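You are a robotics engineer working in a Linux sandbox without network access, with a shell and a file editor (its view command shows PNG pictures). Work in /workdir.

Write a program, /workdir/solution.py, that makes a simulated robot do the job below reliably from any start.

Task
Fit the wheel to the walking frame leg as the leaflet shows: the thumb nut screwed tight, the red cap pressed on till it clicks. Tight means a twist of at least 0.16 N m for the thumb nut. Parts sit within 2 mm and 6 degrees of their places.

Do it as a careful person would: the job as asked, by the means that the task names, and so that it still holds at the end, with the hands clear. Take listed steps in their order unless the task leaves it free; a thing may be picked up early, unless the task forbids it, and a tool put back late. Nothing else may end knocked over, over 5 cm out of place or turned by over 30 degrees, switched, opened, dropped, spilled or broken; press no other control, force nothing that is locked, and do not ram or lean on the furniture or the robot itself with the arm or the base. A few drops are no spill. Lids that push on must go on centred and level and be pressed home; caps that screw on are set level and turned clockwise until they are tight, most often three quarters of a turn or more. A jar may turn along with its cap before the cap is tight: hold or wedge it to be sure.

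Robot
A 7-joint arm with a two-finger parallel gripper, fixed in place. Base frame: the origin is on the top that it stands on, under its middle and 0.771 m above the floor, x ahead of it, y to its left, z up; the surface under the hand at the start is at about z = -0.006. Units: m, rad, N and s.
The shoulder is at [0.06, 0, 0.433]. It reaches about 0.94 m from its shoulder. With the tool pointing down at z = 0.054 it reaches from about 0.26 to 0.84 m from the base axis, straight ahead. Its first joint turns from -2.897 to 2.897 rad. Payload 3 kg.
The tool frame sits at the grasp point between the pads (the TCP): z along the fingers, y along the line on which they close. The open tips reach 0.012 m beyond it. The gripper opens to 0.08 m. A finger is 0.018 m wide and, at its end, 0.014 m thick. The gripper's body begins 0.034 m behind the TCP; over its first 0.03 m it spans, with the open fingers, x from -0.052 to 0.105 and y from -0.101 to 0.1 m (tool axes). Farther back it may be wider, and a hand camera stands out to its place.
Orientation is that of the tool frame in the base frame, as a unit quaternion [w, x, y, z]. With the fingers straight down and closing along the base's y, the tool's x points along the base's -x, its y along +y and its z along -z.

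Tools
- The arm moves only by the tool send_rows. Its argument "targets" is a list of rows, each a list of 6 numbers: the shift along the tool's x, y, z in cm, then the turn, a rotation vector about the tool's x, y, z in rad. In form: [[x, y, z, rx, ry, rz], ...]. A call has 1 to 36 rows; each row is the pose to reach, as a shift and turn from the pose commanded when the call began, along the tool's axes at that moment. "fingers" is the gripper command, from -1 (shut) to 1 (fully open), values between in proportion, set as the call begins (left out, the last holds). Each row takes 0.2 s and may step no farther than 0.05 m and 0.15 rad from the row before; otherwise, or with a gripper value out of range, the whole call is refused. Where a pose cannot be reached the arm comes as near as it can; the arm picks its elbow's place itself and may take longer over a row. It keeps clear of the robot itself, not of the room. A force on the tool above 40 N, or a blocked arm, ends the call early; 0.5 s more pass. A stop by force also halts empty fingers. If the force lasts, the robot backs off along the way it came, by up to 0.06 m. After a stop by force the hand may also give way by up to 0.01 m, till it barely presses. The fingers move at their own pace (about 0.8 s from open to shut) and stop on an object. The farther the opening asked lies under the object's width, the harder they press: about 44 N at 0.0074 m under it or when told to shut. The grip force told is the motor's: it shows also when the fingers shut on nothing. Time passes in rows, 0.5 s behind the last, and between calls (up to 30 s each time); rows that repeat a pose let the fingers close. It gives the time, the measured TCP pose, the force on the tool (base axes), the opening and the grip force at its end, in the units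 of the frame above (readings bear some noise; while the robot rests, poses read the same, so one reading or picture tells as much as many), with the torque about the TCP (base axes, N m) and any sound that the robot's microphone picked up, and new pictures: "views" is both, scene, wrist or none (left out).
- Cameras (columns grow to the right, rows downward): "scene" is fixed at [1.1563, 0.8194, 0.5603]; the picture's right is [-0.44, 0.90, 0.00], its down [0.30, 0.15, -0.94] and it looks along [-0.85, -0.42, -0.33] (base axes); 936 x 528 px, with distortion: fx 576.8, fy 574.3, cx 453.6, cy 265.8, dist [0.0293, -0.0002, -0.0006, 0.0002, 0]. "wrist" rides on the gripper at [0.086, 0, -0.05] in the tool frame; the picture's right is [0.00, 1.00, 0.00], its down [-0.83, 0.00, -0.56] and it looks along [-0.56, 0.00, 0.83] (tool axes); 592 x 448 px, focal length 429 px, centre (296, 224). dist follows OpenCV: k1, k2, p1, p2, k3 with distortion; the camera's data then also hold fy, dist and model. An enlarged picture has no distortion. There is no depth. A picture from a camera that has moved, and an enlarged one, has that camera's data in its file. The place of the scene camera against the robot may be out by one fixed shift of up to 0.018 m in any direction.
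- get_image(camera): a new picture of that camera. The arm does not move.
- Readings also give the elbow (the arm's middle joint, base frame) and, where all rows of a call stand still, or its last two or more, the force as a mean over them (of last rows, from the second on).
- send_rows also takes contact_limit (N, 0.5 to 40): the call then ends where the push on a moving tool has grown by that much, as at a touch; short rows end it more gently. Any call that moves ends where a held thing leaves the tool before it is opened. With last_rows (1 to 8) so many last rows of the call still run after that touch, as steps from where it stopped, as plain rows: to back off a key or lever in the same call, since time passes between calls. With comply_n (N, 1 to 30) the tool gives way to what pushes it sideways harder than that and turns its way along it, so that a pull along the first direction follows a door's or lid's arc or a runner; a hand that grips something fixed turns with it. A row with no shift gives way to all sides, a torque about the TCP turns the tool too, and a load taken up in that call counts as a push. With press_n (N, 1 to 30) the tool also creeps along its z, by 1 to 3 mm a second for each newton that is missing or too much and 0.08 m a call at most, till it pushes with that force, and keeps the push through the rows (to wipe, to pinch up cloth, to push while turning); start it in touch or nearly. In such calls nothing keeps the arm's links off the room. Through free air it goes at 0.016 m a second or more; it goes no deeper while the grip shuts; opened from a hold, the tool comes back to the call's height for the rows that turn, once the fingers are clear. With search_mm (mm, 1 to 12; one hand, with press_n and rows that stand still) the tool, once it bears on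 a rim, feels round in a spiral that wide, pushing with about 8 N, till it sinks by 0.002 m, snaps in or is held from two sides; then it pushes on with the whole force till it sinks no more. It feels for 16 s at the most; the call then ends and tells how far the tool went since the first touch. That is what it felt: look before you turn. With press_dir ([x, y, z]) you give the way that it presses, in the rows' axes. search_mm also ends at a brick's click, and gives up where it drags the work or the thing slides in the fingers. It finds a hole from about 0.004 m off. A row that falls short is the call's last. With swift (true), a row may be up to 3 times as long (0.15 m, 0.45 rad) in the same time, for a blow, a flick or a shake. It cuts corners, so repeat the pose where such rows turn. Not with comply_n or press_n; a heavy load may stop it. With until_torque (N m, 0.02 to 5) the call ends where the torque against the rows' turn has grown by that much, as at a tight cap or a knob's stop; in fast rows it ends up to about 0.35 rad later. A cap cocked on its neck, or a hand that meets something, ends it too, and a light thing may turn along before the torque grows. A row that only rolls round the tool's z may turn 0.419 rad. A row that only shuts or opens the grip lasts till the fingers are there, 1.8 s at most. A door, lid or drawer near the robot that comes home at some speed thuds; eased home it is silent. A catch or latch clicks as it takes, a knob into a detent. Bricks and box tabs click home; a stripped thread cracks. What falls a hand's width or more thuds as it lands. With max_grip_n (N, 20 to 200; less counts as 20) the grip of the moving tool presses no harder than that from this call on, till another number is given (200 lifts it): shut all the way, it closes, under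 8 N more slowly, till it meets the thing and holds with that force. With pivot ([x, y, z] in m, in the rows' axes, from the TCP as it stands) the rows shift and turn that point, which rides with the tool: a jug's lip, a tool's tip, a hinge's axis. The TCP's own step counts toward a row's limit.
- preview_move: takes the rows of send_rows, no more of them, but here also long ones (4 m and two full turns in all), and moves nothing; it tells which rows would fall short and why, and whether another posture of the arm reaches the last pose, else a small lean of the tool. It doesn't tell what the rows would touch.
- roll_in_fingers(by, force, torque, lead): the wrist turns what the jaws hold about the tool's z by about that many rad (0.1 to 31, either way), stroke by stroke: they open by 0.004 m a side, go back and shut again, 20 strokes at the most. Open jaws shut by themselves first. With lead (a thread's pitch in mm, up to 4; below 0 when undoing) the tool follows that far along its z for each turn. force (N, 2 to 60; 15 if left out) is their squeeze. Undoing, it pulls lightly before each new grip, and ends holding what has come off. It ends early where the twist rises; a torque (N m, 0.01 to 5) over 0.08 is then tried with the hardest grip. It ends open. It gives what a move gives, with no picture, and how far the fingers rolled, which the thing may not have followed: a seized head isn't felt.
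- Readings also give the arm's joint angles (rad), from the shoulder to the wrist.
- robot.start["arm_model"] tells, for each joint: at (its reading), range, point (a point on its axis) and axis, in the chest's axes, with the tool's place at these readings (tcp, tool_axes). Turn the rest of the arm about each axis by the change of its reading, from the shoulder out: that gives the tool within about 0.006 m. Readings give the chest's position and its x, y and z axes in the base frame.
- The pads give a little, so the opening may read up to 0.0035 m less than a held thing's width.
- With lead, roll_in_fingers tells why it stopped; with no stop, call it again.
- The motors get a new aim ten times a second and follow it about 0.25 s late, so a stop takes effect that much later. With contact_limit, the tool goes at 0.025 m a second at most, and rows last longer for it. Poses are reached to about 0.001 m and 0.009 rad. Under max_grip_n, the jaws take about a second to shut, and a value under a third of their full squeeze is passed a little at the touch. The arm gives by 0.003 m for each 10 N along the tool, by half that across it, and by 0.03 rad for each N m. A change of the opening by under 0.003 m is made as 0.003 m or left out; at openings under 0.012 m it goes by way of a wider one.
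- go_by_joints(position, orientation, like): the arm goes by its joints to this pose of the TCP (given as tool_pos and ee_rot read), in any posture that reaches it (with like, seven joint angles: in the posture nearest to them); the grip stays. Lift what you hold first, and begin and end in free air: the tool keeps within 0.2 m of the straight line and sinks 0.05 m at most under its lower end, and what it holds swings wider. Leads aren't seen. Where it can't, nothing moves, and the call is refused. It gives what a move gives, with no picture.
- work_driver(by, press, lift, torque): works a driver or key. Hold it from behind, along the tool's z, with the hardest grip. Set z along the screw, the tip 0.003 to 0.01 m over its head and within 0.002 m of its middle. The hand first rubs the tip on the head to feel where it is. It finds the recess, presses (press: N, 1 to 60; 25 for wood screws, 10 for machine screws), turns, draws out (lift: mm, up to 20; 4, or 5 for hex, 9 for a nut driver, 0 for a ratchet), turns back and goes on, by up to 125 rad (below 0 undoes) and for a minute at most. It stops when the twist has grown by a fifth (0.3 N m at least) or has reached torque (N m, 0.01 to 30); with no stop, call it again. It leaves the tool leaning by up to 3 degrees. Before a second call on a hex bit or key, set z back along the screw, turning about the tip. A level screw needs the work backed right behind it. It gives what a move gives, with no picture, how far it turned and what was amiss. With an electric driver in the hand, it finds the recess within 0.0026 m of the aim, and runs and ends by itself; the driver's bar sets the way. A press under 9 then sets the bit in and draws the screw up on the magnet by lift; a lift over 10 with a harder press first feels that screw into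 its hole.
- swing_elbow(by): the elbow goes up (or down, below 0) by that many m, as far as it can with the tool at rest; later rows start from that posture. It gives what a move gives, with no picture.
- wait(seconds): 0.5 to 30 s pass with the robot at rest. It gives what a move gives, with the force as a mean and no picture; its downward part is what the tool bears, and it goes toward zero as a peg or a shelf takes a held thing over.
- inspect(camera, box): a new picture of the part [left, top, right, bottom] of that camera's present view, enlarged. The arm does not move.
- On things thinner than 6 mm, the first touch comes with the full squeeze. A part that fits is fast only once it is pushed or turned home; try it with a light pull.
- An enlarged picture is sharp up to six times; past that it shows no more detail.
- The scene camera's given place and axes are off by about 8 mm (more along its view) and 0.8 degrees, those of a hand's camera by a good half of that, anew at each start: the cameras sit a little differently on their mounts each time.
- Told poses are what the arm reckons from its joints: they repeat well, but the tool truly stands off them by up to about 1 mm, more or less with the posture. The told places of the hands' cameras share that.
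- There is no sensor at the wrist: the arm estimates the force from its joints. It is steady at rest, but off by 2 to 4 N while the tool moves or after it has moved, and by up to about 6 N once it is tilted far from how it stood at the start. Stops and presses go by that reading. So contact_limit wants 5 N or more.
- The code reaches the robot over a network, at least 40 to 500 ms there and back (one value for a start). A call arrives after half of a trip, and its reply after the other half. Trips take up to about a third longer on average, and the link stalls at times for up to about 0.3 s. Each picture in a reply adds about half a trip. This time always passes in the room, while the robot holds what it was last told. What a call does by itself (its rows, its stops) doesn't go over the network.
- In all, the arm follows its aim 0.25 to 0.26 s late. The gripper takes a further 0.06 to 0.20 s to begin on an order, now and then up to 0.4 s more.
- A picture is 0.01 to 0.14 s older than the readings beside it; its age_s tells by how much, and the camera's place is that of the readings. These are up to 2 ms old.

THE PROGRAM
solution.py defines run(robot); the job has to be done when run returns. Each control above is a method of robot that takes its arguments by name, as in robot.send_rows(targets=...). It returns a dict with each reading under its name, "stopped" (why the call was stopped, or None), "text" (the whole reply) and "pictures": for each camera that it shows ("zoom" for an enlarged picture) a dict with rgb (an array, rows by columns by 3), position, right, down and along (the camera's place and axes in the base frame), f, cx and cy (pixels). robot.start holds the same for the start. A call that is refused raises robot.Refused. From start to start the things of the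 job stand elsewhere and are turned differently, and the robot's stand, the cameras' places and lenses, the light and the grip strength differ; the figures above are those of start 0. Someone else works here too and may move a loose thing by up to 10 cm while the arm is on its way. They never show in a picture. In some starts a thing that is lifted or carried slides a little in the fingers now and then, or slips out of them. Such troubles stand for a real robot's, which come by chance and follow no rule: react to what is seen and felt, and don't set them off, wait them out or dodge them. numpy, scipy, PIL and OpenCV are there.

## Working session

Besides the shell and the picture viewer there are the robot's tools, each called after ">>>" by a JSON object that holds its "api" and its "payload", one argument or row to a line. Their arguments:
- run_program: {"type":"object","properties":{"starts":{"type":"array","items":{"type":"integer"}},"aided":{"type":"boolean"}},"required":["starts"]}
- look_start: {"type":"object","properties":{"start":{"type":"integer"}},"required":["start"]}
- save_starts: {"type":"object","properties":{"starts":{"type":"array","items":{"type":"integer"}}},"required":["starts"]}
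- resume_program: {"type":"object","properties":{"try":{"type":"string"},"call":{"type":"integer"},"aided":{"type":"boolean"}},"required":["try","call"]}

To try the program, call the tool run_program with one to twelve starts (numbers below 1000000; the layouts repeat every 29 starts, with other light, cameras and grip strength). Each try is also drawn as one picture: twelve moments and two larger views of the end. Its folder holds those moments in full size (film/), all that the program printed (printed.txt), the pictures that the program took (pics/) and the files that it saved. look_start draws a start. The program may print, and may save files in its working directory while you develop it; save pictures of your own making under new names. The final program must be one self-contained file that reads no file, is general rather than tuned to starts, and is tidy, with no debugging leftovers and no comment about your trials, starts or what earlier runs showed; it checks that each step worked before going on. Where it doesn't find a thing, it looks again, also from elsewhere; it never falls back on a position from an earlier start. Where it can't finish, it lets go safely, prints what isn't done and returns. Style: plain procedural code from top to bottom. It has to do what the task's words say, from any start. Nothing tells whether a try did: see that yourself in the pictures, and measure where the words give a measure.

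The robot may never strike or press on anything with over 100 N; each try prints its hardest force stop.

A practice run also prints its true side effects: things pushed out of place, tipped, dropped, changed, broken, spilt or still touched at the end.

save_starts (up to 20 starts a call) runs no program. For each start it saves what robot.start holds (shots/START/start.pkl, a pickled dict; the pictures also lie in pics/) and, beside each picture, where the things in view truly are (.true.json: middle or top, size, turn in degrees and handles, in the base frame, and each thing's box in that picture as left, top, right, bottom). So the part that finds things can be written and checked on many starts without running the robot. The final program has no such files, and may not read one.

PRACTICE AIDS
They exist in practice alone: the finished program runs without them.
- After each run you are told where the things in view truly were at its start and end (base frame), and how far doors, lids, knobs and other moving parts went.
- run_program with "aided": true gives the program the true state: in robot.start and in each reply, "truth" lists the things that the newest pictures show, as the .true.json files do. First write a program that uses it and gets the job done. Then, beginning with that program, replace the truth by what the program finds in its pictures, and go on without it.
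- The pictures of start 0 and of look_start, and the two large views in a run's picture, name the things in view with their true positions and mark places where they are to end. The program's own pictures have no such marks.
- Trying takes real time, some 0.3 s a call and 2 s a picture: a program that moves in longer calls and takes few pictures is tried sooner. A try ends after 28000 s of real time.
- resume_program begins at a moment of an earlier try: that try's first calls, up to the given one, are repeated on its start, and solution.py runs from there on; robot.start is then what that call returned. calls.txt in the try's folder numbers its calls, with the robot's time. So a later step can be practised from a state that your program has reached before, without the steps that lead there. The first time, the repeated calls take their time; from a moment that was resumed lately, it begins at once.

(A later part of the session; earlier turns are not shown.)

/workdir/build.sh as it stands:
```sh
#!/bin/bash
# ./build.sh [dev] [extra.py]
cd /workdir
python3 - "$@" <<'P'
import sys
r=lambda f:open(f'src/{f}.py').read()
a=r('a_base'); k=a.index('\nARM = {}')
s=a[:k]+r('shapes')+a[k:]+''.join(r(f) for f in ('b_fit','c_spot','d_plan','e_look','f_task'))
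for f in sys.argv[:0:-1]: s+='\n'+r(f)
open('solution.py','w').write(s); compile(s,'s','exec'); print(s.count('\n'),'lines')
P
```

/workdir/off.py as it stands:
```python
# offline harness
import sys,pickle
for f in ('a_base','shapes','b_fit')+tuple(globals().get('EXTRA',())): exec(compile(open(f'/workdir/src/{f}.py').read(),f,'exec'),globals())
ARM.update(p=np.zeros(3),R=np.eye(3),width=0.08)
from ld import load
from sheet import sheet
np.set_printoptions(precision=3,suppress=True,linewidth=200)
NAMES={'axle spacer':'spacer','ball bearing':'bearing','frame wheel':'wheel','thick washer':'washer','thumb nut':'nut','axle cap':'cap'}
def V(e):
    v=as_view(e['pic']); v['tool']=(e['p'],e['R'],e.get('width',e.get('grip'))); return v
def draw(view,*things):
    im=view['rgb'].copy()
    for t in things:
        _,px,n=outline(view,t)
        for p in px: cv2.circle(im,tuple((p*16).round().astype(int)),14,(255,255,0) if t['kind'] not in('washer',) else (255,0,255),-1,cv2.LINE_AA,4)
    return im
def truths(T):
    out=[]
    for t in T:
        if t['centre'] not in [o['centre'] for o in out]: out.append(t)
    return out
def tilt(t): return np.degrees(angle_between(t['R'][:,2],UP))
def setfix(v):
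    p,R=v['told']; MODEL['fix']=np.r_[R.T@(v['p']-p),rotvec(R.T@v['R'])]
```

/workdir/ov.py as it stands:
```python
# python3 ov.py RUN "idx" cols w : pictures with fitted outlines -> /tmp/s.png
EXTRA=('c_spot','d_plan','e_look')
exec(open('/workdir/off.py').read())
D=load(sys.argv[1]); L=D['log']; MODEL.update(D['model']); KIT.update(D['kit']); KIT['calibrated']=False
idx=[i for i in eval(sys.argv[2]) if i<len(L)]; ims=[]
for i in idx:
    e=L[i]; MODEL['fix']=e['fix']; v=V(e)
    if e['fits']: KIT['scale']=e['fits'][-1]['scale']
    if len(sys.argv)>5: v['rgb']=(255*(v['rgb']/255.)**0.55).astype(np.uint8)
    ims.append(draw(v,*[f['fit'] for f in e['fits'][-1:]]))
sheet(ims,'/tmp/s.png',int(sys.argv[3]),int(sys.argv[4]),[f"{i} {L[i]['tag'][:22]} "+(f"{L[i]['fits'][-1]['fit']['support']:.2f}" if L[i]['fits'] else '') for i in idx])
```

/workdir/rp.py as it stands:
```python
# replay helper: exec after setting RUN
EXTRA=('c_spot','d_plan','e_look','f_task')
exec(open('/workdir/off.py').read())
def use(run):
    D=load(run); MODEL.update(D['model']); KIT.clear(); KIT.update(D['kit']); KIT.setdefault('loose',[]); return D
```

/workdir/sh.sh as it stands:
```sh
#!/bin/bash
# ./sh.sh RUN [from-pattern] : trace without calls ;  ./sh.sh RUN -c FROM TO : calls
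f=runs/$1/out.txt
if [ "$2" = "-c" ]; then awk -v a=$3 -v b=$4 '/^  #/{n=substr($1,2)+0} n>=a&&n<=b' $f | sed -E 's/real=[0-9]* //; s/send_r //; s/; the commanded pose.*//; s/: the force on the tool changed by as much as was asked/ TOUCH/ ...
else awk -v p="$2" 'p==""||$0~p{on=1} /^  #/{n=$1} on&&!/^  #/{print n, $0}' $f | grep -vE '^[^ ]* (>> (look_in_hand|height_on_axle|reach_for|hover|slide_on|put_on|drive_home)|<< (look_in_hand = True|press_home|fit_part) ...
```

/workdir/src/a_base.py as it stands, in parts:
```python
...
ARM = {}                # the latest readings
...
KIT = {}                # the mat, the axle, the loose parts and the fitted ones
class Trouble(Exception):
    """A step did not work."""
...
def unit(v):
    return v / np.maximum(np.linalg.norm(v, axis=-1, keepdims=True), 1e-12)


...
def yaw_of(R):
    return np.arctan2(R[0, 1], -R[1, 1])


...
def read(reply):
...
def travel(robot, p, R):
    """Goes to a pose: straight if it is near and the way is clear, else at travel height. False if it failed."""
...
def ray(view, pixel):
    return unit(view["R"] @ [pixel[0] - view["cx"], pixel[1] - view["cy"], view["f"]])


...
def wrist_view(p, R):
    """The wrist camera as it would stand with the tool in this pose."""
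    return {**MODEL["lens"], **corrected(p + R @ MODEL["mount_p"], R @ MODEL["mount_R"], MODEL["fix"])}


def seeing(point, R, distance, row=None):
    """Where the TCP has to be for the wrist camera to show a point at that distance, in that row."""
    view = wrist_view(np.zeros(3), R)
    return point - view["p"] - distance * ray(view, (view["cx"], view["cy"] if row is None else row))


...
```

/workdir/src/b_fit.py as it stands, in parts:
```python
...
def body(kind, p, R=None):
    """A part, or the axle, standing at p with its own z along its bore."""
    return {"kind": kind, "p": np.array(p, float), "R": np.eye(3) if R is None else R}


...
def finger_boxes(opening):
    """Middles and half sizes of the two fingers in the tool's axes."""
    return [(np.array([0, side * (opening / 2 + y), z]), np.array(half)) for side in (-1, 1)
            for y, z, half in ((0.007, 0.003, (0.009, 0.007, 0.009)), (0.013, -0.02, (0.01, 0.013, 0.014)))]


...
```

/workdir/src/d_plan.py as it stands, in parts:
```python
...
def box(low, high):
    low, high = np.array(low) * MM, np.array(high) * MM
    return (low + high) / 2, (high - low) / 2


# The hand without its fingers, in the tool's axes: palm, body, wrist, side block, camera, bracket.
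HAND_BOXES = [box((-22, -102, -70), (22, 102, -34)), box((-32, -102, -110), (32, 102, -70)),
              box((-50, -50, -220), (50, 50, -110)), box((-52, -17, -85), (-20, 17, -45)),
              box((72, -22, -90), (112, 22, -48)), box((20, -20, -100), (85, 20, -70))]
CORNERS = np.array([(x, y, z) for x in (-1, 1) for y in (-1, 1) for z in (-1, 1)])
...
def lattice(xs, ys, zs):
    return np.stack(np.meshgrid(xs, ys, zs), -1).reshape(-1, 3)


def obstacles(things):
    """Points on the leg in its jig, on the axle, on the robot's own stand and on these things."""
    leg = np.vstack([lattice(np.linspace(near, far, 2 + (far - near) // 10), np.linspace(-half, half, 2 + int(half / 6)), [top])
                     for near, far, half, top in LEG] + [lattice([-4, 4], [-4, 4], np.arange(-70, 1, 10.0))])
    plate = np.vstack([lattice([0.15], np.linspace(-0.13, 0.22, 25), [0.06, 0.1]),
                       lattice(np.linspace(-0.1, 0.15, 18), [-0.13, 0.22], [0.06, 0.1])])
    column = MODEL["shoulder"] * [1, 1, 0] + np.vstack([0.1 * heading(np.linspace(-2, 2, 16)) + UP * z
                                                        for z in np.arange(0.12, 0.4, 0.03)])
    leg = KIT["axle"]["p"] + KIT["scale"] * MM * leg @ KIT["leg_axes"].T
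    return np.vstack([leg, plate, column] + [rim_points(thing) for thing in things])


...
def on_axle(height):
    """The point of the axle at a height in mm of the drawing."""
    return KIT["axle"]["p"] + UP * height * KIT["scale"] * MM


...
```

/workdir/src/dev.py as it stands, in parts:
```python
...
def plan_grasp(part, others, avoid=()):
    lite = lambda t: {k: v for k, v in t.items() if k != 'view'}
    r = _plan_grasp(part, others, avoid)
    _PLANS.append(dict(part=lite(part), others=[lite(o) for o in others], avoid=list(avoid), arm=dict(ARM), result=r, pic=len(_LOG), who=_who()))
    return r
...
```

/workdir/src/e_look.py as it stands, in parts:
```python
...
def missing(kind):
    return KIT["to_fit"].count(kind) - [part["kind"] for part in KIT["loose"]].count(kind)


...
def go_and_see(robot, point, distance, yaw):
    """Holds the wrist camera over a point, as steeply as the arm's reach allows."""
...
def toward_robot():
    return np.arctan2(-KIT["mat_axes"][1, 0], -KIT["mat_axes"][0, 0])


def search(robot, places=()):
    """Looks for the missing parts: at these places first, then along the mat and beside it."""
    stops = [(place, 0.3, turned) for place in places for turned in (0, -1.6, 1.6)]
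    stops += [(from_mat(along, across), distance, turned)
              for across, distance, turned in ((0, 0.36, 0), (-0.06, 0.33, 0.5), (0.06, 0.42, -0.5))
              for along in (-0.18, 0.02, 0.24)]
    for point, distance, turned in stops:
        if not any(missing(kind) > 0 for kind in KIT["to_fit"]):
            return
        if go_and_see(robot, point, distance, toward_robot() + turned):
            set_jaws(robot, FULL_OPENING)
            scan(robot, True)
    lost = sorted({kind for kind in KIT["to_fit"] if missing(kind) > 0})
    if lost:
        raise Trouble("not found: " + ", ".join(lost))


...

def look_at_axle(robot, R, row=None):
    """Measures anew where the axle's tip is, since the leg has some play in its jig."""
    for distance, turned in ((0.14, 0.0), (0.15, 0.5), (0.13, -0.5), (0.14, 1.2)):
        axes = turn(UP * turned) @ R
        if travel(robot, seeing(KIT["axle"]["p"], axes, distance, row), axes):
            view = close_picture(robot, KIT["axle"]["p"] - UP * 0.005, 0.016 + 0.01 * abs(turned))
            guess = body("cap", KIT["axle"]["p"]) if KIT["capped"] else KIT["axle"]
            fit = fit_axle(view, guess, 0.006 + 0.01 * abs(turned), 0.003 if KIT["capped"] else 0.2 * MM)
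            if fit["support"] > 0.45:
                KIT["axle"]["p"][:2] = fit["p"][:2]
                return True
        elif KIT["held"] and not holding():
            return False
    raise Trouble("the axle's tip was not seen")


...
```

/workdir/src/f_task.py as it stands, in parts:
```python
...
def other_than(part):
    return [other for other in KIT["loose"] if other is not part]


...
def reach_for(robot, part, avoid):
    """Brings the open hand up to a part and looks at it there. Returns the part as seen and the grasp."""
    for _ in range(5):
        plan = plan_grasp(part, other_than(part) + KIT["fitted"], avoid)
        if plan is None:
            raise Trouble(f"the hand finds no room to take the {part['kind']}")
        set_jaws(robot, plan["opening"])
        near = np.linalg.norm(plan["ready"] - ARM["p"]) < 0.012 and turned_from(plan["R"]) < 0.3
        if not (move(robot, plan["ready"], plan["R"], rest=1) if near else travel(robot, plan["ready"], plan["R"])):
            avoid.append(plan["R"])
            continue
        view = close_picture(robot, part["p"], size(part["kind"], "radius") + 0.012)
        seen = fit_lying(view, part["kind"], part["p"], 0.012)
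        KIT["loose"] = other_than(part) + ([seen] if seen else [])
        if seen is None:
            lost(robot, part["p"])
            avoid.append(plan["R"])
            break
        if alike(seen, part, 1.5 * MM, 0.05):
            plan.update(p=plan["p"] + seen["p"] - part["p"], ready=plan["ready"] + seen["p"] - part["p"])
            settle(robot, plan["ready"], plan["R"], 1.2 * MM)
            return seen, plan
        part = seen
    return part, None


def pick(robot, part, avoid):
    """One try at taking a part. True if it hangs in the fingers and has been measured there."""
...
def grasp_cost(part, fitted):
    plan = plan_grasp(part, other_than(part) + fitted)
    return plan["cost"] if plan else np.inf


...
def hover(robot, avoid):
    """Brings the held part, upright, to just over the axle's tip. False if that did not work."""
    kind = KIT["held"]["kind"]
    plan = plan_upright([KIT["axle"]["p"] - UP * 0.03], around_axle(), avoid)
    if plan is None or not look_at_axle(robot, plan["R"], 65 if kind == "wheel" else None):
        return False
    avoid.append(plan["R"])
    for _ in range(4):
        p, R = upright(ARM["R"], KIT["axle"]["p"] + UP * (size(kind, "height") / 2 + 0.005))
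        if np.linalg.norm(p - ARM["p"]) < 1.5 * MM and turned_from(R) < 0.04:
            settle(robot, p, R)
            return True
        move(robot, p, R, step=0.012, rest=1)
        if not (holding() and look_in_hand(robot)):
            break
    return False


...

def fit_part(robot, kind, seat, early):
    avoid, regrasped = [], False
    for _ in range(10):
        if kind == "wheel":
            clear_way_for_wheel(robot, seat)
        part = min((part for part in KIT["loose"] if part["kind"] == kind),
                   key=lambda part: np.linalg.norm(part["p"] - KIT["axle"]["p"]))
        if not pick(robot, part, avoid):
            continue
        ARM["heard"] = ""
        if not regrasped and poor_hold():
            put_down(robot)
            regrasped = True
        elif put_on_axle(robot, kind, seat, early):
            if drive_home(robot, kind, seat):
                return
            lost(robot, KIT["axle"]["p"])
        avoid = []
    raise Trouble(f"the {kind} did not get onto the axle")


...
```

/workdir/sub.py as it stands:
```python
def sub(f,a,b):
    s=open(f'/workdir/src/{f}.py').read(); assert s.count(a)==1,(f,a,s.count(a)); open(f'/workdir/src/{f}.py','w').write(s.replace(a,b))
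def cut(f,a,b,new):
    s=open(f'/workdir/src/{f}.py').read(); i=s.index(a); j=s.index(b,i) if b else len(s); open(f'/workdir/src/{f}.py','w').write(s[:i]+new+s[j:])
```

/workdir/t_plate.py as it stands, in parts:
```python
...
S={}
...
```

View /tmp/s.png

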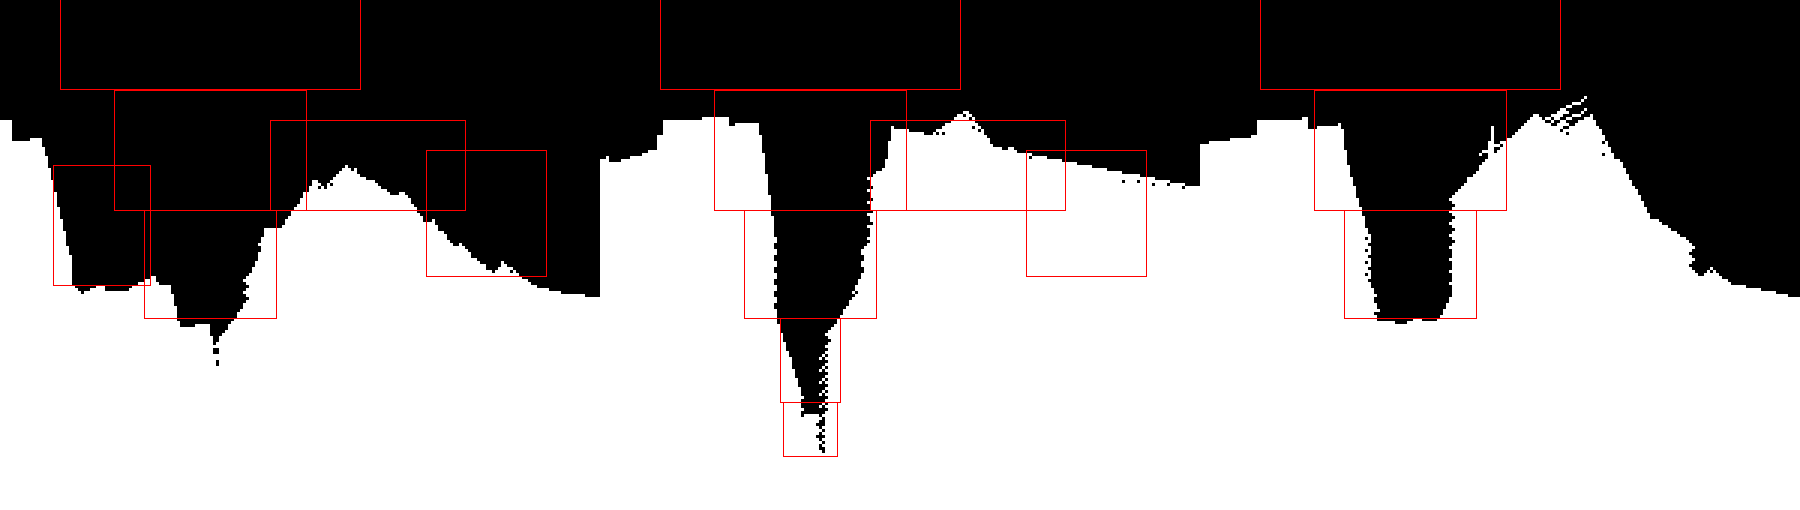

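```bash
cd /workdir && cat > t_plate2.py <<'P'
exec(open('t_plate.py').read().split('plate = ')[0])
from scipy.optimize import least_squares
def sat(P,R,mi,h,c,H):
    # P (n,3) R (n,3,3): separation of hand box from plate box
    ctr=P+R@mi-c; E=np.eye(3)
    axes=[np.broadcast_to(E[i],P.shape) for i in range(3)]+[R[:,:,j] for j in range(3)]+[unit(np.cross(E[i],R[:,:,j])+1e-9) for i in range(3) for j in range(3)]
    return np.max([np.abs((ctr*a).sum(1))-np.abs(a)@H-np.abs(np.einsum('ni,nij->nj',a,R))@h for a in axes],0)
names='X Y Z palmx bodyx sidex sidey sidez camx0 camz0 camx1 camz1 camy brz bry'.split()
x0=np.array([145,218,100,22,32,52,17,45,72,56,88,46,22,72,20.])
def boxes(x):
    X,Y,Z,px,bx,sx,sy,sz,c0,z0,c1,z1,cy,bz,by=x
    return finger_boxes(0.033)+[box((-px,-102,-70),(px,102,-34)),box((-bx,-102,-110),(bx,102,-70)),box((-sx,-sy,-85),(-20,sy,-sz)),box((c0,-cy,-90),(100,cy,-z0)),box((c1,-cy,-90),(112,cy,-z1)),box((20,-by,-100),(85,by,-bz))],box((-200,-130,60),(X,Y,Z))
for st in (12,15):
    s=[a for a in S[st] if a]
    R=np.array([a[3] for a in s]); Pf=np.array([a[2]-a[3][:,2]*a[5] for a in s]); hit=np.array([a[4] is not None for a in s]); Ph=np.array([a[2]-a[3][:,2]*(a[4] or 0) for a in s])
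    def gaps(x,P,R):
        B,(c,H)=boxes(x); return np.array([sat(P,R,mi,h,c,H) for mi,h in B])*1000
    def res(x): return np.r_[np.minimum(gaps(x,Pf,R).min(0)-0.5,0),np.maximum(gaps(x,Ph[hit],R[hit]).min(0)+0.5,0),(x-x0)*0.05]
    r=least_squares(res,x0,loss='soft_l1',diff_step=1e-3)
    print(st,dict(zip(names,r.x.round(1).tolist())),np.sort(np.abs(r.fun))[-8:].round(1),np.bincount(gaps(r.x,Ph[hit],R[hit]).argmin(0)))
P
python3 t_plate2.py
```

```text
517 408
12 {'X': 145.8, 'Y': 215.7, 'Z': 101.3, 'palmx': 14.1, 'bodyx': 15.0, 'sidex': 53.1, 'sidey': 17.4, 'sidez': 45.4, 'camx0': 76.9, 'camz0': 61.0, 'camx1': 90.3, 'camz1': 51.3, 'camy': 13.5, 'brz': 82.0, 'bry': 13.6} [ 8.4  8.6  9.7 10.3 16.3 22.2 36.1 41.3] [49 14 66 19 82  2 66 37 74 10]
15 {'X': 145.9, 'Y': 215.4, 'Z': 101.2, 'palmx': 12.0, 'bodyx': 17.8, 'sidex': 52.5, 'sidey': 17.7, 'sidez': 45.3, 'camx0': 75.0, 'camz0': 61.3, 'camx1': 90.4, 'camz1': 50.2, 'camy': 12.2, 'brz': 84.3, 'bry': 20.0} [ 5.9  6.6  8.2  8.5  9.6 16.4 17.3 35.9] [52 13 63 25 76  1 68 40 81  4]
```

```bash
cd /workdir && python3 - <<'P'
exec(open('/workdir/sub.py').read())
sub('d_plan','''side block, camera, bracket.''','''side block, bracket, camera.''')
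sub('d_plan','''              box((72, -22, -90), (112, 22, -48)), box((20, -20, -100), (85, 20, -70))]''','''              box((20, -20, -100), (85, 20, -78)), box((75, -21, -90), (100, 21, -60)),
              box((88, -21, -90), (112, 21, -48))]''')
sub('d_plan','''    plate = np.vstack([lattice([0.15], np.linspace(-0.13, 0.22, 25), [0.06, 0.1]),
                       lattice(np.linspace(-0.1, 0.15, 18), [-0.13, 0.22], [0.06, 0.1])])''','''    plate = np.vstack([lattice([0.143], np.linspace(-0.13, 0.213, 25), [0.06, 0.08, 0.099]),
                       lattice(np.linspace(-0.1, 0.143, 18), [-0.13, 0.213], [0.06, 0.08, 0.099])])''')
P
cat > t_tmp.py <<'P'
exec(open('rp.py').read())
D=use('016_start12'); pl=D['plans'][-1]; ARM.update(pl['arm'])
for y in np.arange(0.12,0.26,0.02):
    o=[]
    for x in np.arange(0.13,0.215,0.01):
        p=plan_grasp(body('bearing',[x,y,-0.002]),pl['others'])
        o.append('      -      ' if p is None else f"{p['cost']:4.1f} {np.degrees(yaw_of(p['R'])):4.0f} {np.degrees(np.arcsin(p['R'][2,0])):3.0f}")
    print(round(y,2),' | '.join(o))
P
time python3 t_tmp.py
```

```text
0.12 18.7  180  43 | 16.4  180  34 | 17.6  180  43 | 16.8  180  34 | 16.8    0 -26 | 15.3  -15 -26 | 14.9   15 -17 | 13.9    0 -17 | 14.1   15 -17
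0.14 18.3  180  43 | 16.5  180  34 | 15.5 -165  43 | 14.9 -165  34 | 14.9 -165  26 | 15.1   15 -26 | 14.4    0 -17 | 13.5    0 -17 | 13.7   15 -17
0.16 17.0  180  43 | 16.2  180  34 | 15.0 -165  43 | 14.4 -165  34 | 14.7 -150  43 | 14.7   30 -26 | 14.0    0 -17 | 13.8   15  -9 | 12.7    0  -9
0.18 16.6  180  43 | 15.8  180  34 |  3.9 -150  43 |  4.6 -165  26 |  3.8 -135  43 | 13.3   30 -26 |  3.4 -120  43 | 13.2    0  -9 | 13.2   15  -9
0.2 16.2  180  43 | 15.5 -165  43 |  5.0 -165  34 |  3.2 -150  34 |  2.5 -120  34 |  2.2   60 -26 |  2.0   45  -9 |  2.0   45  -9 |  3.8 -105  26
0.22 15.8  180  43 | 16.0  180  43 |  4.5 -165  34 |  2.5 -120  34 |  1.9  -90  26 |  1.5   75 -17 |  1.3   60  -9 |  1.0   15   0 |  0.7   15   0
0.24       -       |  3.0   15 -26 |  1.9    0 -26 |  1.3    0 -17 |  1.2    0  -9 |  0.7    0   0 |  0.4    0   0 |  0.4   15   0 |  0.3   15   0
0.26       -       |       -       |  1.8    0 -26 |  1.1   15  -9 |  0.5   15  -9 |  0.1   15   0 |  0.1    0   0 |  0.1    0   0 |  0.1    0   0
real	3m16.218s
user	3m10.804s
sys	0m0.120s
```

```bash
cd /workdir && ./sh.sh 016_start12 -c 180 205 | cut -c1-200; ./sh.sh 016_start16 "fit_part wheel" | grep -vE "scan<|held" | head -48 | cut -c1-170
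```

```text
  #180 go_by_ sweep<travel<look_at_axle<hover t=221.2 [0.2061, 0.492, 0.1923] F [2.3, -0.7, 0.2] Mz -0.12 w 0.0381 {} 
  #181 picture 54 close_picture<look_at_axle<hover<put_on_axle
FIT pic 54 fit_axle<look_at_axle<hover axle sup 0.46 p [0.2302 0.4466 0.1066] tilt 0.4 d [2.8, -4.2, -0.0] err [2.1, -3.2, 1.6] truetilt 0 cpu 0.0
  #182 move<hover<put_on_axle<fit_part t=223.4 [0.2297, 0.4458, 0.1505] F [-1.1, 1.5, -0.3] Mz -0.07 w 0.0381 {} 
>> look_in_hand
  #183 picture 55 close_picture<look_in_hand<hover<put_on_axle
FIT pic 55 look_in_hand<hover<put_on_axle wheel sup 0.80 p [0.2303 0.4458 0.1269] tilt 0.1 d [0.0, -0.6, -1.9] err [-0.7, 1.8, 0.9] truetilt 0 cpu 0.1
<< look_in_hand = True
   held [ 0.0836 -0.4714 23.5531] axis [ 0.0077 -0.0026 -1.    ]
  #184 move<hover<put_on_axle<fit_part t=225.0 [0.2298, 0.447, 0.1532] F [-0.5, 1.3, -0.1] Mz -0.08 w 0.0381 {} 
>> look_in_hand
  #185 picture 56 close_picture<look_in_hand<hover<put_on_axle
FIT pic 56 look_in_hand<hover<put_on_axle wheel sup 0.81 p [0.2302 0.4471 0.1295] tilt 0.1 d [-0.2, 0.1, -0.1] err [-0.8, 2.1, 0.5] truetilt 0 cpu 0.1
<< look_in_hand = True
   held [-0.0894 -0.3742 23.6566] axis [ 0.0076 -0.0024 -1.    ]
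  #186 move<settle<hover<put_on_axle t=226.3 [0.2298, 0.447, 0.1531] F [-0.5, 1.4, -0.3] Mz -0.08 w 0.0381 {} 
  #187 move<settle<hover<put_on_axle t=227.3 [0.2301, 0.4459, 0.1524] F [-0.3, 1.6, -0.5] Mz -0.05 w 0.0381 {} 
  #188 move<settle<hover<put_on_axle t=228.4 [0.2296, 0.447, 0.1528] F [-0.4, 1.7, -0.3] Mz -0.09 w 0.0381 {} 
<< hover = True
>> slide_on -49.7 -1.5
  #189 move<feel<slide_on<put_on_axle t=230.0 [0.2297, 0.4463, 0.1412] F [0.2, 1.3, -2.1] Mz -0.07 w 0.0381 {'lim': 6} stopped in row 5 TOUCH
  #190 move<feel<slide_on<put_on_axle t=231.0 [0.2296, 0.4463, 0.1412] F [0.0, 1.3, -0.8] Mz -0.18 w 0.0381 {'lim': 6} stopped in row 2 TOUCH
  #191 move<slide_on<put_on_axle<fit_part t=232.2 [0.23, 0.4467, 0.1515] F [-1.1, 1.6, -2.0] Mz -0.08 w 0.0381 {} 
  #192 move<settle<slide_on<put_on_axle t=233.2 [0.2304, 0.4454, 0.1516] F [-1.7, 2.3, -0.9] Mz 0.0 w 0.0381 {} 
  #193 move<feel<slide_on<put_on_axle t=234.8 [0.2304, 0.4451, 0.141] F [-1.0, 1.6, 1.3] Mz 0.02 w 0.0381 {'lim': 6} stopped in row 5 TOUCH
  #194 move<feel<slide_on<put_on_axle t=235.8 [0.2303, 0.445, 0.1411] F [-0.9, 1.4, -0.6] Mz 0.01 w 0.0381 {'lim': 6} stopped in row 2 TOUCH
  #195 move<slide_on<put_on_axle<fit_part t=237.0 [0.2302, 0.4444, 0.1517] F [-0.2, 0.1, -0.8] Mz 0.03 w 0.0381 {} 
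  #196 move<settle<slide_on<put_on_axle t=238.1 [0.2297, 0.4479, 0.1521] F [0.9, 1.2, -0.5] Mz 0.07 w 0.0381 {} 
  #197 move<feel<slide_on<put_on_axle t=242.5 [0.2285, 0.4488, 0.0854] F [0.3, -0.4, -2.2] Mz -0.16 w 0.0381 {'lim': 6} stopped in row 19 TOUCH
  #198 move<feel<slide_on<put_on_axle t=243.6 [0.228, 0.4491, 0.0847] F [0.0, 0.5, -0.1] Mz -0.19 w 0.0381 {'lim': 6} stopped in row 2 TOUCH
  #199 move<push<slide_on<put_on_axle t=244.6 [0.2285, 0.4489, 0.0849] F [-4.0, 2.7, 4.8] Mz -0.26 w 0.0381 {'lim': 32.0} 
  #200 move<push<slide_on<put_on_axle t=245.4 [0.2284, 0.4488, 0.0848] F [-5.5, 2.7, 9.9] Mz -0.16 w 0.0381 {'lim': 27.1} 
  #201 move<push<slide_on<put_on_axle t=246.2 [0.2287, 0.4482, 0.0843] F [-7.5, 4.0, 15.9] Mz -0.14 w 0.0381 {'lim': 22.0} 
  #202 move<push<slide_on<put_on_axle t=247.3 [0.2301, 0.4472, 0.0801] F [-5.6, 3.6, 13.5] Mz -0.07 w 0.0381 {'lim': 16.0} 
  #203 move<push<slide_on<put_on_axle t=248.1 [0.2301, 0.4473, 0.0798] F [-4.6, 0.9, 18.1] Mz -0.1 w 0.0381 {'lim': 18.4} 
  #204 move<push<slide_on<put_on_axle t=248.9 [0.2293, 0.4484, 0.0797] F [-4.6, 0.3, 20.9] Mz -0.1 w 0.0381 {'lim': 13.8} 
  #205 move<push<slide_on<put_on_axle t=249.7 [0.2286, 0.4492, 0.0792] F [-4.8, 0.9, 25.9] Mz -0.13 w 0.0381 {'lim': 11.0} 
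#131 >> fit_part wheel -49.7 -1.5
#131 >> clear_way_for_wheel -49.7
#131 >> search
#146 << search = None
#146 >> pick <cap [ 0.1656  0.6373 -0.0005]> .
#150 FIT pic 46 fit_lying<reach_for<pick cap sup 0.88 p [0.1659 0.6376 0.0012] tilt 0.4 d [0.2, 0.3, 1.7] err [-0.1, 0.6, -1.8] truetilt 0
#152 FIT pic 47 fit_lying<reach_for<pick cap sup 0.88 p [0.1657 0.6377 0.0016] tilt 0.3 d [-0.1, 0.1, 0.4] err [-0.3, 0.7, -1.4] truetilt 0
#152 << reach_for = <cap [0.1657 0.6377 0.0016]> <plan cost 0.04 p [0.1658 0.6377 0.0105] yaw -116 lean -0>
#157 FIT pic 48 look_in_hand<pick<clear_way_for_wheel cap sup 0.73 p [0.166  0.6371 0.0503] tilt 0.2 d [0.4, -0.0, 0.4] err [0.0, 1.1, -0.7] truetilt 0
#157 << pick = True
#157 >> put_down
#159 FIT pic 49 look_in_hand<put_down<clear_way_for_wheel cap sup 0.77 p [0.1999 0.719  0.0419] tilt 0.1 d [-0.3, -0.5, -0.5] err [0.9, 1.0, -1.1] truetilt 0
#163 << put_down = None
#163 << clear_way_for_wheel = None
#163 >> pick <wheel [0.1887 0.8156 0.0107]> .
#166 FIT pic 50 fit_lying<reach_for<pick wheel sup 0.56 p [0.1839 0.8118 0.0113] tilt 0.3 d [-4.8, -3.7, 0.6] err [3.9, 3.8, -0.7] truetilt 0
#168 FIT pic 51 fit_lying<reach_for<pick wheel sup 0.22 p [0.1739 0.8107 0.0185] tilt 19.8 d [-10.0, -1.2, 7.2] err [32.9, 34.7, 6.5] truetilt 0
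#168 >> lost .
#168 >> search .
#172 << search = None
#172 << lost = None
#172 << reach_for = <wheel [0.1839 0.8118 0.0113]> None
#172 << pick = False
#172 >> clear_way_for_wheel -49.7
#172 >> search
#187 << search = None
#187 >> pick <cap [ 0.2003  0.7208 -0.0007]> .
#191 FIT pic 66 fit_lying<reach_for<pick cap sup 0.87 p [0.1994 0.7203 0.0015] tilt 0.2 d [-1.0, -0.6, 2.2] err [-0.6, 0.3, -1.5] truetilt 0
#193 FIT pic 67 fit_lying<reach_for<pick cap sup 0.88 p [0.1996 0.7203 0.0016] tilt 0.2 d [0.2, -0.0, 0.1] err [-0.4, 0.3, -1.4] truetilt 0
#193 << reach_for = <cap [0.1996 0.7203 0.0016]> <plan cost 0.02 p [0.1996 0.7202 0.0102] yaw -65 lean -0>
#198 FIT pic 68 look_in_hand<pick<clear_way_for_wheel cap sup 0.79 p [0.2004 0.72   0.0516] tilt 0.4 d [-0.4, -0.2, 0.9] err [-0.6, 0.0, -0.4] truetilt 0
#198 << pick = True
#198 >> put_down
#200 FIT pic 69 look_in_hand<put_down<clear_way_for_wheel cap sup 0.79 p [0.2233 0.7342 0.0423] tilt 0.4 d [-0.2, -0.0, -0.0] err [-0.7, 0.2, -0.7] truetilt 0
#204 << put_down = None
#204 >> pick <nut [0.1519 0.692  0.0027]> .
#207 FIT pic 70 fit_lying<reach_for<pick nut sup 0.84 p [0.1523 0.6923 0.003 ] tilt 0.6 d [0.4, 0.3, 0.3] err [0.3, 0.3, -0.0] truetilt 0
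#207 << reach_for = <nut [0.1523 0.6923 0.003 ]> <plan cost 0.02 p [0.1523 0.6923 0.011 ] yaw -75 lean 0>
#212 FIT pic 71 look_in_hand<pick<clear_way_for_wheel nut sup 0.84 p [0.1523 0.691  0.0513] tilt 0.4 d [0.0, -0.3, 0.4] err [0.3, 0.0, 0.3] truetilt 0
#212 << pick = True
#212 >> put_down
#216 FIT pic 72 look_in_hand<put_down<clear_way_for_wheel nut sup 0.84 p [0.1521 0.4837 0.0416] tilt 0.2 d [-0.4, 0.1, -0.6] err [0.1, -0.3, -0.4] truetilt 1
#220 << put_down = None
#220 << clear_way_for_wheel = None
#220 >> pick <wheel [0.141  0.7765 0.0104]> .
#225 FIT pic 73 fit_lying<reach_for<pick wheel sup 0.85 p [0.1409 0.7763 0.0116] tilt 0.1 d [-0.0, -0.2, 1.1] err [-0.1, 0.3, -0.4] truetilt 0
#225 << reach_for = <wheel [0.1409 0.7763 0.0116]> <plan cost 0.16 p [0.1408 0.7766 0.0348] yaw -60 lean -9>
#230 FIT pic 74 look_in_hand<pick wheel sup 0.77 p [0.1438 0.7712 0.0611] tilt 0.5 d [0.3, 0.1, 0.5] err [-0.2, 0.2, -0.9] truetilt 0
```

```bash
cd /workdir && python3 ov.py 016_start12 "53,54,55" 3 500
```

```text
(no output)
```

View /tmp/s.png

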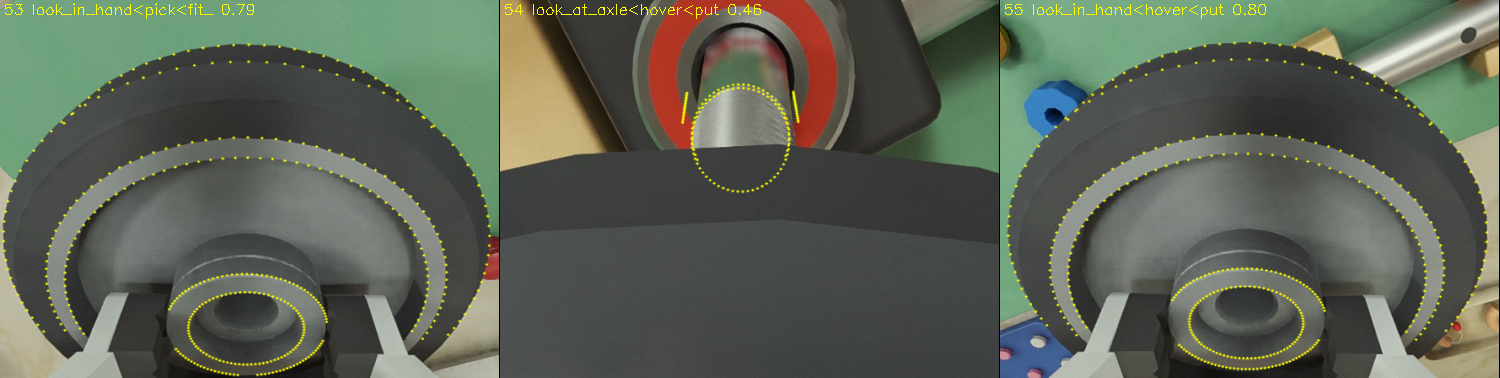

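```bash
cd /workdir && python3 - <<'P'
exec(open('/workdir/sub.py').read())
sub('a_base','''def seeing(point, R, distance, row=None):
    """Where the TCP has to be for the wrist camera to show a point at that distance, in that row."""
    view = wrist_view(np.zeros(3), R)
    return point - view["p"] - distance * ray(view, (view["cx"], view["cy"] if row is None else row))''','''def seeing(point, R, distance):
    """Where the TCP has to be for the wrist camera to look straight at a point from that distance."""
    view = wrist_view(np.zeros(3), R)
    return point - view["p"] - distance * view["R"][:, 2]''')
sub('e_look','def look_at_axle(robot, R, row=None):','def look_at_axle(robot, R):')
sub('e_look','axes, distance, row), axes)','axes, distance), axes)')
sub('f_task','''    """Brings the held part, upright, to just over the axle's tip. False if that did not work."""''','''    """Brings the held part, upright, to just over the axle's tip. False if that did not work.
    The tip is measured anew on the way, unless the part is the wheel, which hides it."""''')
sub('f_task','''    if plan is None or not look_at_axle(robot, plan["R"], 65 if kind == "wheel" else None):
        return False
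    avoid.append(plan["R"])
''','''    if plan is None:
        return False
    avoid.append(plan["R"])
    if not (travel(robot, on_axle(70), plan["R"]) if kind == "wheel" else look_at_axle(robot, plan["R"])):
        return False
''')
sub('f_task','''    plan = plan_grasp(part, other_than(part) + fitted)''','''    plan = plan_grasp(part, [other for other in other_than(part) if other["kind"] != "wheel"] + fitted)''')
P
./sh.sh 016_start19 -c 158 166 | cut -c1-230;  ./sh.sh 016_start19 -c 185 192 | cut -c1-230; ./sh.sh 016_start19 -c 208 222 | cut -c1-230
```

```text
  #158 set_jaws<reach_for<pick<fit_part t=214.4 [0.3757, 0.4555, 0.0593] F [0.2, -1.2, -0.4] Mz 0.13 w 0.0493 {'fingers': 0.221} 
  #159 move<travel<reach_for<pick t=216.1 [0.4281, 0.5798, 0.0806] F [-0.8, 0.5, 0.4] Mz 0.16 w 0.0493 {} 
  #160 picture 46 close_picture<reach_for<pick<fit_part
FIT pic 46 fit_lying<reach_for<pick wheel sup 0.86 p [0.4284 0.579  0.0145] tilt 0.1 d [0.1, -0.3, 0.1] err [-0.6, 1.0, -0.5] truetilt 0 cpu 0.2
<< reach_for = <wheel [0.4284 0.579  0.0145]> <plan cost 0.03 p [0.4284 0.579  0.0352] yaw -120 lean 0>
  #161 move<feel<pick<fit_part t=219.9 [0.4287, 0.5793, 0.034] F [-0.9, -0.7, 2.1] Mz 0.15 w 0.0493 {'lim': 7} 
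  #162 set_jaws<pick<fit_part t=221.8 [0.4288, 0.5794, 0.0343] F [-1.1, -0.8, 2.5] Mz 0.16 w 0.0385 {'fingers': -1.0} 
  #163 move<pick<fit_part t=222.9 [0.4284, 0.5788, 0.0401] F [0.5, -2.6, -1.5] Mz 0.12 w 0.0385 {} 
  #164 move<pick<fit_part t=224.3 [0.4287, 0.579, 0.0843] F [-0.1, -0.9, -1.8] Mz 0.04 w 0.0 {} stopped in row 3: the held thing left the tool
>> lost .
>> search .
  #165 move<travel<go_and_see<search t=226.2 [0.4338, 0.5886, 0.2065] F [0.2, -1.1, 0.9] Mz -0.1 w 0.0 {} 
  #166 set_jaws<search<lost<pick t=228.2 [0.4338, 0.5886, 0.2062] F [0.2, -1.1, 0.7] Mz -0.1 w 0.0799 {'fingers': 1.0} 
  #185 move<travel<reach_for<pick t=250.6 [0.4282, 0.579, 0.0799] F [-0.2, -2.1, 0.3] Mz 0.07 w 0.049 {} 
  #186 picture 58 close_picture<reach_for<pick<fit_part
FIT pic 58 fit_lying<reach_for<pick wheel sup 0.85 p [0.4284 0.5789 0.0142] tilt 0.1 d [-0.1, 0.0, -0.1] err [0.4, 0.9, -0.8] truetilt 0 cpu 0.3
<< reach_for = <wheel [0.4284 0.5789 0.0142]> <plan cost 0.04 p [0.4284 0.5789 0.0349] yaw -90 lean 0>
  #187 move<feel<pick<fit_part t=254.4 [0.4288, 0.5788, 0.0355] F [-0.9, -1.2, 0.7] Mz 0.16 w 0.049 {'lim': 7} 
  #188 set_jaws<pick<fit_part t=256.7 [0.4288, 0.5788, 0.0355] F [-0.2, -1.0, 1.0] Mz 0.24 w 0.0389 {'fingers': -1.0} 
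  #189 move<pick<fit_part t=257.8 [0.4286, 0.5784, 0.0408] F [-1.1, -2.3, -2.1] Mz 0.17 w 0.0389 {} 
  #190 move<pick<fit_part t=259.2 [0.4288, 0.5793, 0.0842] F [-1.3, -1.1, 0.0] Mz 0.06 w 0.0162 {} stopped in row 3: the held thing left the tool
>> lost .
>> search .
  #191 move<travel<go_and_see<search t=260.5 [0.4288, 0.5787, 0.1626] F [-0.1, -0.1, -1.9] Mz 0.11 w 0.0 {} 
  #192 go_by_ sweep<travel<go_and_see<search t=262.8 [0.4335, 0.589, 0.2061] F [0.0, -0.8, -1.9] Mz 0.09 w 0.0 {} 
  #208 picture 69 wide_picture<scan<search<clear_way_for_wheel
  #209 picture 70 close_picture<scan<search<clear_way_for_wheel
FIT pic 70 fit_lying<scan<search wheel sup 0.87 p [0.4322 0.5786 0.0143] tilt 0.1 d [0.3, 4.0, 0.2] err [0.2, 0.6, -0.7] truetilt 0 cpu 0.2
<< search = None
<< clear_way_for_wheel = None
>> pick <wheel [0.4322 0.5786 0.0143]> .
>> reach_for <wheel [0.4322 0.5786 0.0143]> .
  #210 set_jaws<reach_for<pick<fit_part t=283.7 [0.4203, 0.5591, 0.2645] F [-0.8, -1.1, -0.2] Mz 0.15 w 0.049 {'fingers': 0.221} 
  #211 move<travel<reach_for<pick t=286.1 [0.432, 0.5784, 0.0806] F [1.1, -1.7, 1.1] Mz -0.06 w 0.049 {} 
  #212 picture 71 close_picture<reach_for<pick<fit_part
FIT pic 71 fit_lying<reach_for<pick wheel sup 0.85 p [0.4322 0.578  0.0144] tilt 0.1 d [-0.0, -0.6, 0.1] err [0.2, -0.0, -0.6] truetilt 0 cpu 0.3
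<< reach_for = <wheel [0.4322 0.578  0.0144]> <plan cost 0.07 p [0.4322 0.578  0.0351] yaw -150 lean 0>
  #213 move<feel<pick<fit_part t=289.9 [0.4329, 0.5785, 0.0345] F [-0.3, -0.7, 1.5] Mz 0.01 w 0.049 {'lim': 7} 
  #214 set_jaws<pick<fit_part t=291.4 [0.433, 0.5781, 0.0346] F [0.9, -0.3, 1.2] Mz 0.04 w 0.0385 {'fingers': -1.0} 
  #215 move<pick<fit_part t=292.8 [0.4328, 0.5776, 0.04] F [-1.1, 0.2, -3.4] Mz 0.07 w 0.0385 {} 
  #216 move<pick<fit_part t=294.1 [0.4321, 0.5779, 0.0846] F [-1.0, -1.9, -3.4] Mz 0.03 w 0.0385 {} 
>> look_in_hand
  #217 picture 72 close_picture<look_in_hand<pick<fit_part
FIT pic 72 look_in_hand<pick<fit_part wheel sup 0.78 p [0.4315 0.5775 0.0612] tilt 0.5 d [0.3, -0.2, -3.2] err [0.5, 0.5, 0.2] truetilt 0 cpu 0.2
<< look_in_hand = True
   held [ 0.6061 -0.082  23.4047] axis [ 0.0118 -0.0019 -0.9999]
<< pick = True
>> put_on_axle wheel -49.7 -1.5
>> hover .
  #218 move<travel<look_at_axle<hover t=296.2 [0.4318, 0.5779, 0.1624] F [-2.0, -0.8, -3.0] Mz 0.03 w 0.0385 {} 
  #219 go_by_ sweep<travel<look_at_axle<hover t=298.5 [0.2855, 0.4185, 0.187] F [1.7, -1.1, -0.5] Mz 0.04 w 0.0385 {} 
  #220 picture 73 close_picture<look_at_axle<hover<put_on_axle
FIT pic 73 fit_axle<look_at_axle<hover axle sup 0.81 p [0.2406 0.3884 0.108 ] tilt 0.1 d [0.2, -0.1, 0.0] err [0.2, 0.3, 0.0] truetilt 0 cpu 0.0
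  #221 move<hover<put_on_axle<fit_part t=301.1 [0.242, 0.3882, 0.1541] F [-2.2, -1.0, -0.2] Mz 0.03 w 0.0385 {} 
>> look_in_hand
  #222 picture 74 close_picture<look_in_hand<hover<put_on_axle
FIT pic 74 look_in_hand<hover<put_on_axle wheel sup 0.75 p [0.2412 0.3877 0.1309] tilt 0.4 d [-0.2, 0.1, 0.2] err [0.2, 0.7, -0.1] truetilt 1 cpu 0.1
<< look_in_hand = True
   held [ 0.7211  0.114  23.25  ] axis [ 0.0081 -0.0011 -1.    ]
```

```bash
cd /workdir && cat > hz.py <<'P'
import sys,glob,re
for f in sorted(glob.glob(f'/workdir/runs/{sys.argv[1]}*/out.txt'),key=lambda s:int(re.search(r'start(\d+)',s)[1])):
    o=[]
    for l in open(f):
        if l.startswith('FIT') and 'look_in_hand' in l:
            w=l.split(); d=eval(re.search(r' d (\[[^]]*\])',l)[1])
            o.append((' '+w[4][:2]+':' if '<pick' in w[3] else ',')+str(round(d[2])))
        if 'left the tool' in l: o.append(' LEFT')
    print(f.split('/')[3],''.join(o))
P
python3 hz.py '01[3-6]'
```

```text
013_start0  sp:1,0,0,-1 be:0,0 nu:0,0 wh:1,0 be:0,0 wa:0,0 wa:0,0 nu:0,0 ca:1,0
013_start1  sp:0,0 be:0,0 wh:0,0 be:0,0 wa:0,0 nu:0,0 ca:0,0
015_start2  sp:1,0 be:0,0 wh:0,0 be:0,0 wa:0,0 nu:0,0 ca:0,0
013_start3  sp:0,0 be:0,0 be:0,0 ca:0,0 nu:0,0 wh:0,0 be:0,0 wa:0,0 nu:0,0 ca:0,0
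013_start4  sp:0,0 be:-1,1 wh:0,0 be:0,0 wa:0,0 nu:0,0 ca:0,0
014_start5  sp:0,0 be:0,0 nu:0,0 ca:0,0 wh:1,-2 be:0,0 wa:0,0 nu:-1,1,0 ca:0,-1
014_start6  sp:0,0 be:0,0 be:0,0
015_start6  sp:0,0 be:0,0 be:0,0 wh:0,-1 be:-1,0,0 wa:0,0 nu:0,0 ca:0,0
014_start7  LEFT sp:0,0 be:0,0 LEFT wh:0,0 be:0,0 wa:0,0 nu:0,0 nu:0,0 ca:0,0
014_start8  sp:1,0 be:0,0 wh:1,0 be:0,0 wa:0,0 nu:1,-1 nu:0,0 ca:1,0
014_start9  sp:0,0 be:0,0
015_start9  sp:0,0 be:0,0 ca:0,0 wh:0,0 be:0,1 be:0,0 wa:1,0 nu:0,0 ca:-1,0
014_start10  sp:2,-1 sp:1,0 be:0,0 nu:0,0 ca:0,1 wh:-6,0 be:0,0 wa:0,0 nu:-1,0 ca:1,0
014_start11  sp:0,0 be:0,0 be:0,0 wh:1 wh:1,0 be:1,0 be:1,0 wa:0,0 nu:0,0 ca:0,0
015_start12  sp:0,0 be:0,0,0
016_start12  sp:1,0 be:0,0 ca:0,0 wh:0,-2,0
015_start13  sp:0,0 be:0,0 wh:1 LEFT wh:1,0 be:0,0 be:0,0 wa:0,0 nu:0,0 ca:1,0
015_start14  sp:0,0 sp:0,0 be:0,0 ca:0,0 wh:0,0 be:0,0 wa:0,0 nu:0,0 ca:0,0
016_start15  sp:0,0 be:0,0 wh:0,0 be:0,1 be:0,0 wa:0,0 nu:0,-1 nu:0,0 ca:0,0
015_start15  sp:0,0 be:0,0
014_start15  sp:0,0 be:-1,0
016_start16  sp:0,0 be:0,0 ca:0,0 ca:1,0 nu:0,-1 wh:0,0 be:0,0 wa:0,0 nu:0,0 ca:1,-1
015_start16  sp:0,0 be:0,0
016_start17  sp:0,0 sp:1,0 be:0,0 ca:1,0 wh:0,0 be:0,0 wa:0,0 nu:0,-1,1,0 ca:0,0
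016_start18  sp:0,0 be:0,0
016_start19  sp:0,0 be:0,0 ca:0,-1 LEFT LEFT wh:-3,0 be:0,0 be:0,0 wa:0,0 nu:0,-1 ca:0,0
016_start29  sp:0,0 sp:1,0 be:0,0 nu:0,0 wh:0,0 be:0,0 wa:0,-1 nu:0,0 ca:0,0
016_start30  sp:0,0,0 be:-1,1 wh:0,0 be:1,0 wa:1,0 nu:0,0 nu:0,0 ca:1,0
```

```bash
cd /workdir && python3 - <<'P'
exec(open('/workdir/sub.py').read())
sub('e_look','''    lost = sorted({kind for kind in KIT["to_fit"] if missing(kind) > 0})
    if lost:
        raise Trouble("not found: " + ", ".join(lost))
''','')
sub('e_look','''        if not any(missing(kind) > 0 for kind in KIT["to_fit"]):
            return
        if go_and_see(robot, point, distance, toward_robot() + turned):''','''        wanted = any(missing(kind) > 0 for kind in KIT["to_fit"])
        if wanted and go_and_see(robot, point, distance, toward_robot() + turned):''')
sub('f_task','''def fit_part(robot''','''def next_part(robot, kind):
    """The loose part of this kind that lies nearest to the axle."""
    if missing(kind) > 0:
        search(robot)
    parts = [part for part in KIT["loose"] if part["kind"] == kind]
    if not parts:
        raise Trouble(f"the {kind} was not found")
    return min(parts, key=lambda part: np.linalg.norm(part["p"] - KIT["axle"]["p"]))


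def fit_part(robot''')
sub('f_task','''        part = min((part for part in KIT["loose"] if part["kind"] == kind),
                   key=lambda part: np.linalg.norm(part["p"] - KIT["axle"]["p"]))
        if not pick(robot, part, avoid):''','''        if not pick(robot, next_part(robot, kind), avoid):''')
P
./build.sh dev; ./sh.sh 014_start11 "pick <wheel" | grep -vE "scan<|held" | head -14 | cut -c1-170
```

```text
1460 lines
#150 >> pick <wheel [ 0.1267 -0.8202  0.0099]> .
#154 FIT pic 42 fit_lying<reach_for<pick wheel sup 0.75 p [ 0.1251 -0.8183  0.0103] tilt 8.3 d [-1.6, 1.9, 0.3] err [0.1, -0.3, 0.3] truetilt 9
#156 FIT pic 43 fit_lying<reach_for<pick wheel sup 0.74 p [ 0.1251 -0.8183  0.0102] tilt 8.3 d [0.0, -0.0, -0.1] err [0.1, -0.3, 0.2] truetilt 9
#156 << reach_for = <wheel [ 0.1251 -0.8183  0.0102]> <plan cost 0.79 p [ 0.1246 -0.8192  0.0335] yaw 112 lean -26>
#161 FIT pic 44 look_in_hand<pick wheel sup 0.55 p [ 0.1164 -0.8001  0.0556] tilt 8.4 d [-0.1, -0.7, 0.6] err [0.4, -1.1, -0.4] truetilt 9
#161 FIT pic 44 look_in_hand<pick wheel sup 0.53 p [ 0.1165 -0.8001  0.0557] tilt 8.4 d [-0.0, -0.8, 0.6] err [0.5, -1.1, -0.3] truetilt 9
#161 << pick = True
#164 FIT pic 45 fit_axle<look_at_axle<hover axle sup 0.87 p [ 0.1159 -0.5015  0.0995] tilt 0.2 d [-0.6, -0.3, -0.0] err [0.2, -0.7, -0.5] truetilt 0
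#166 FIT pic 46 look_in_hand<hover wheel sup 0.67 p [ 0.1158 -0.5012  0.121 ] tilt 0.2 d [-0.6, -0.3, -0.1] err [-0.2, -0.2, -0.0] truetilt 0
#166 << hover = True
#173 << slide_on = True
#175 << put_on_axle = True
#177 FIT pic 47 fit_axle<look_at_axle<height_on_axle axle sup 0.87 p [ 0.1154 -0.5017  0.0996] tilt 0.3 d [-0.5, -0.2, 0.0] err [-0.3, -0.9, -0.4] truetilt 0
#178 FIT pic 48 height_on_axle wheel sup 0.89 p [ 0.1158 -0.502   0.0511] tilt 0.5 d [0.4, -0.3, -24.2] err [0.8, -1.0, -0.9] truetilt 0
```

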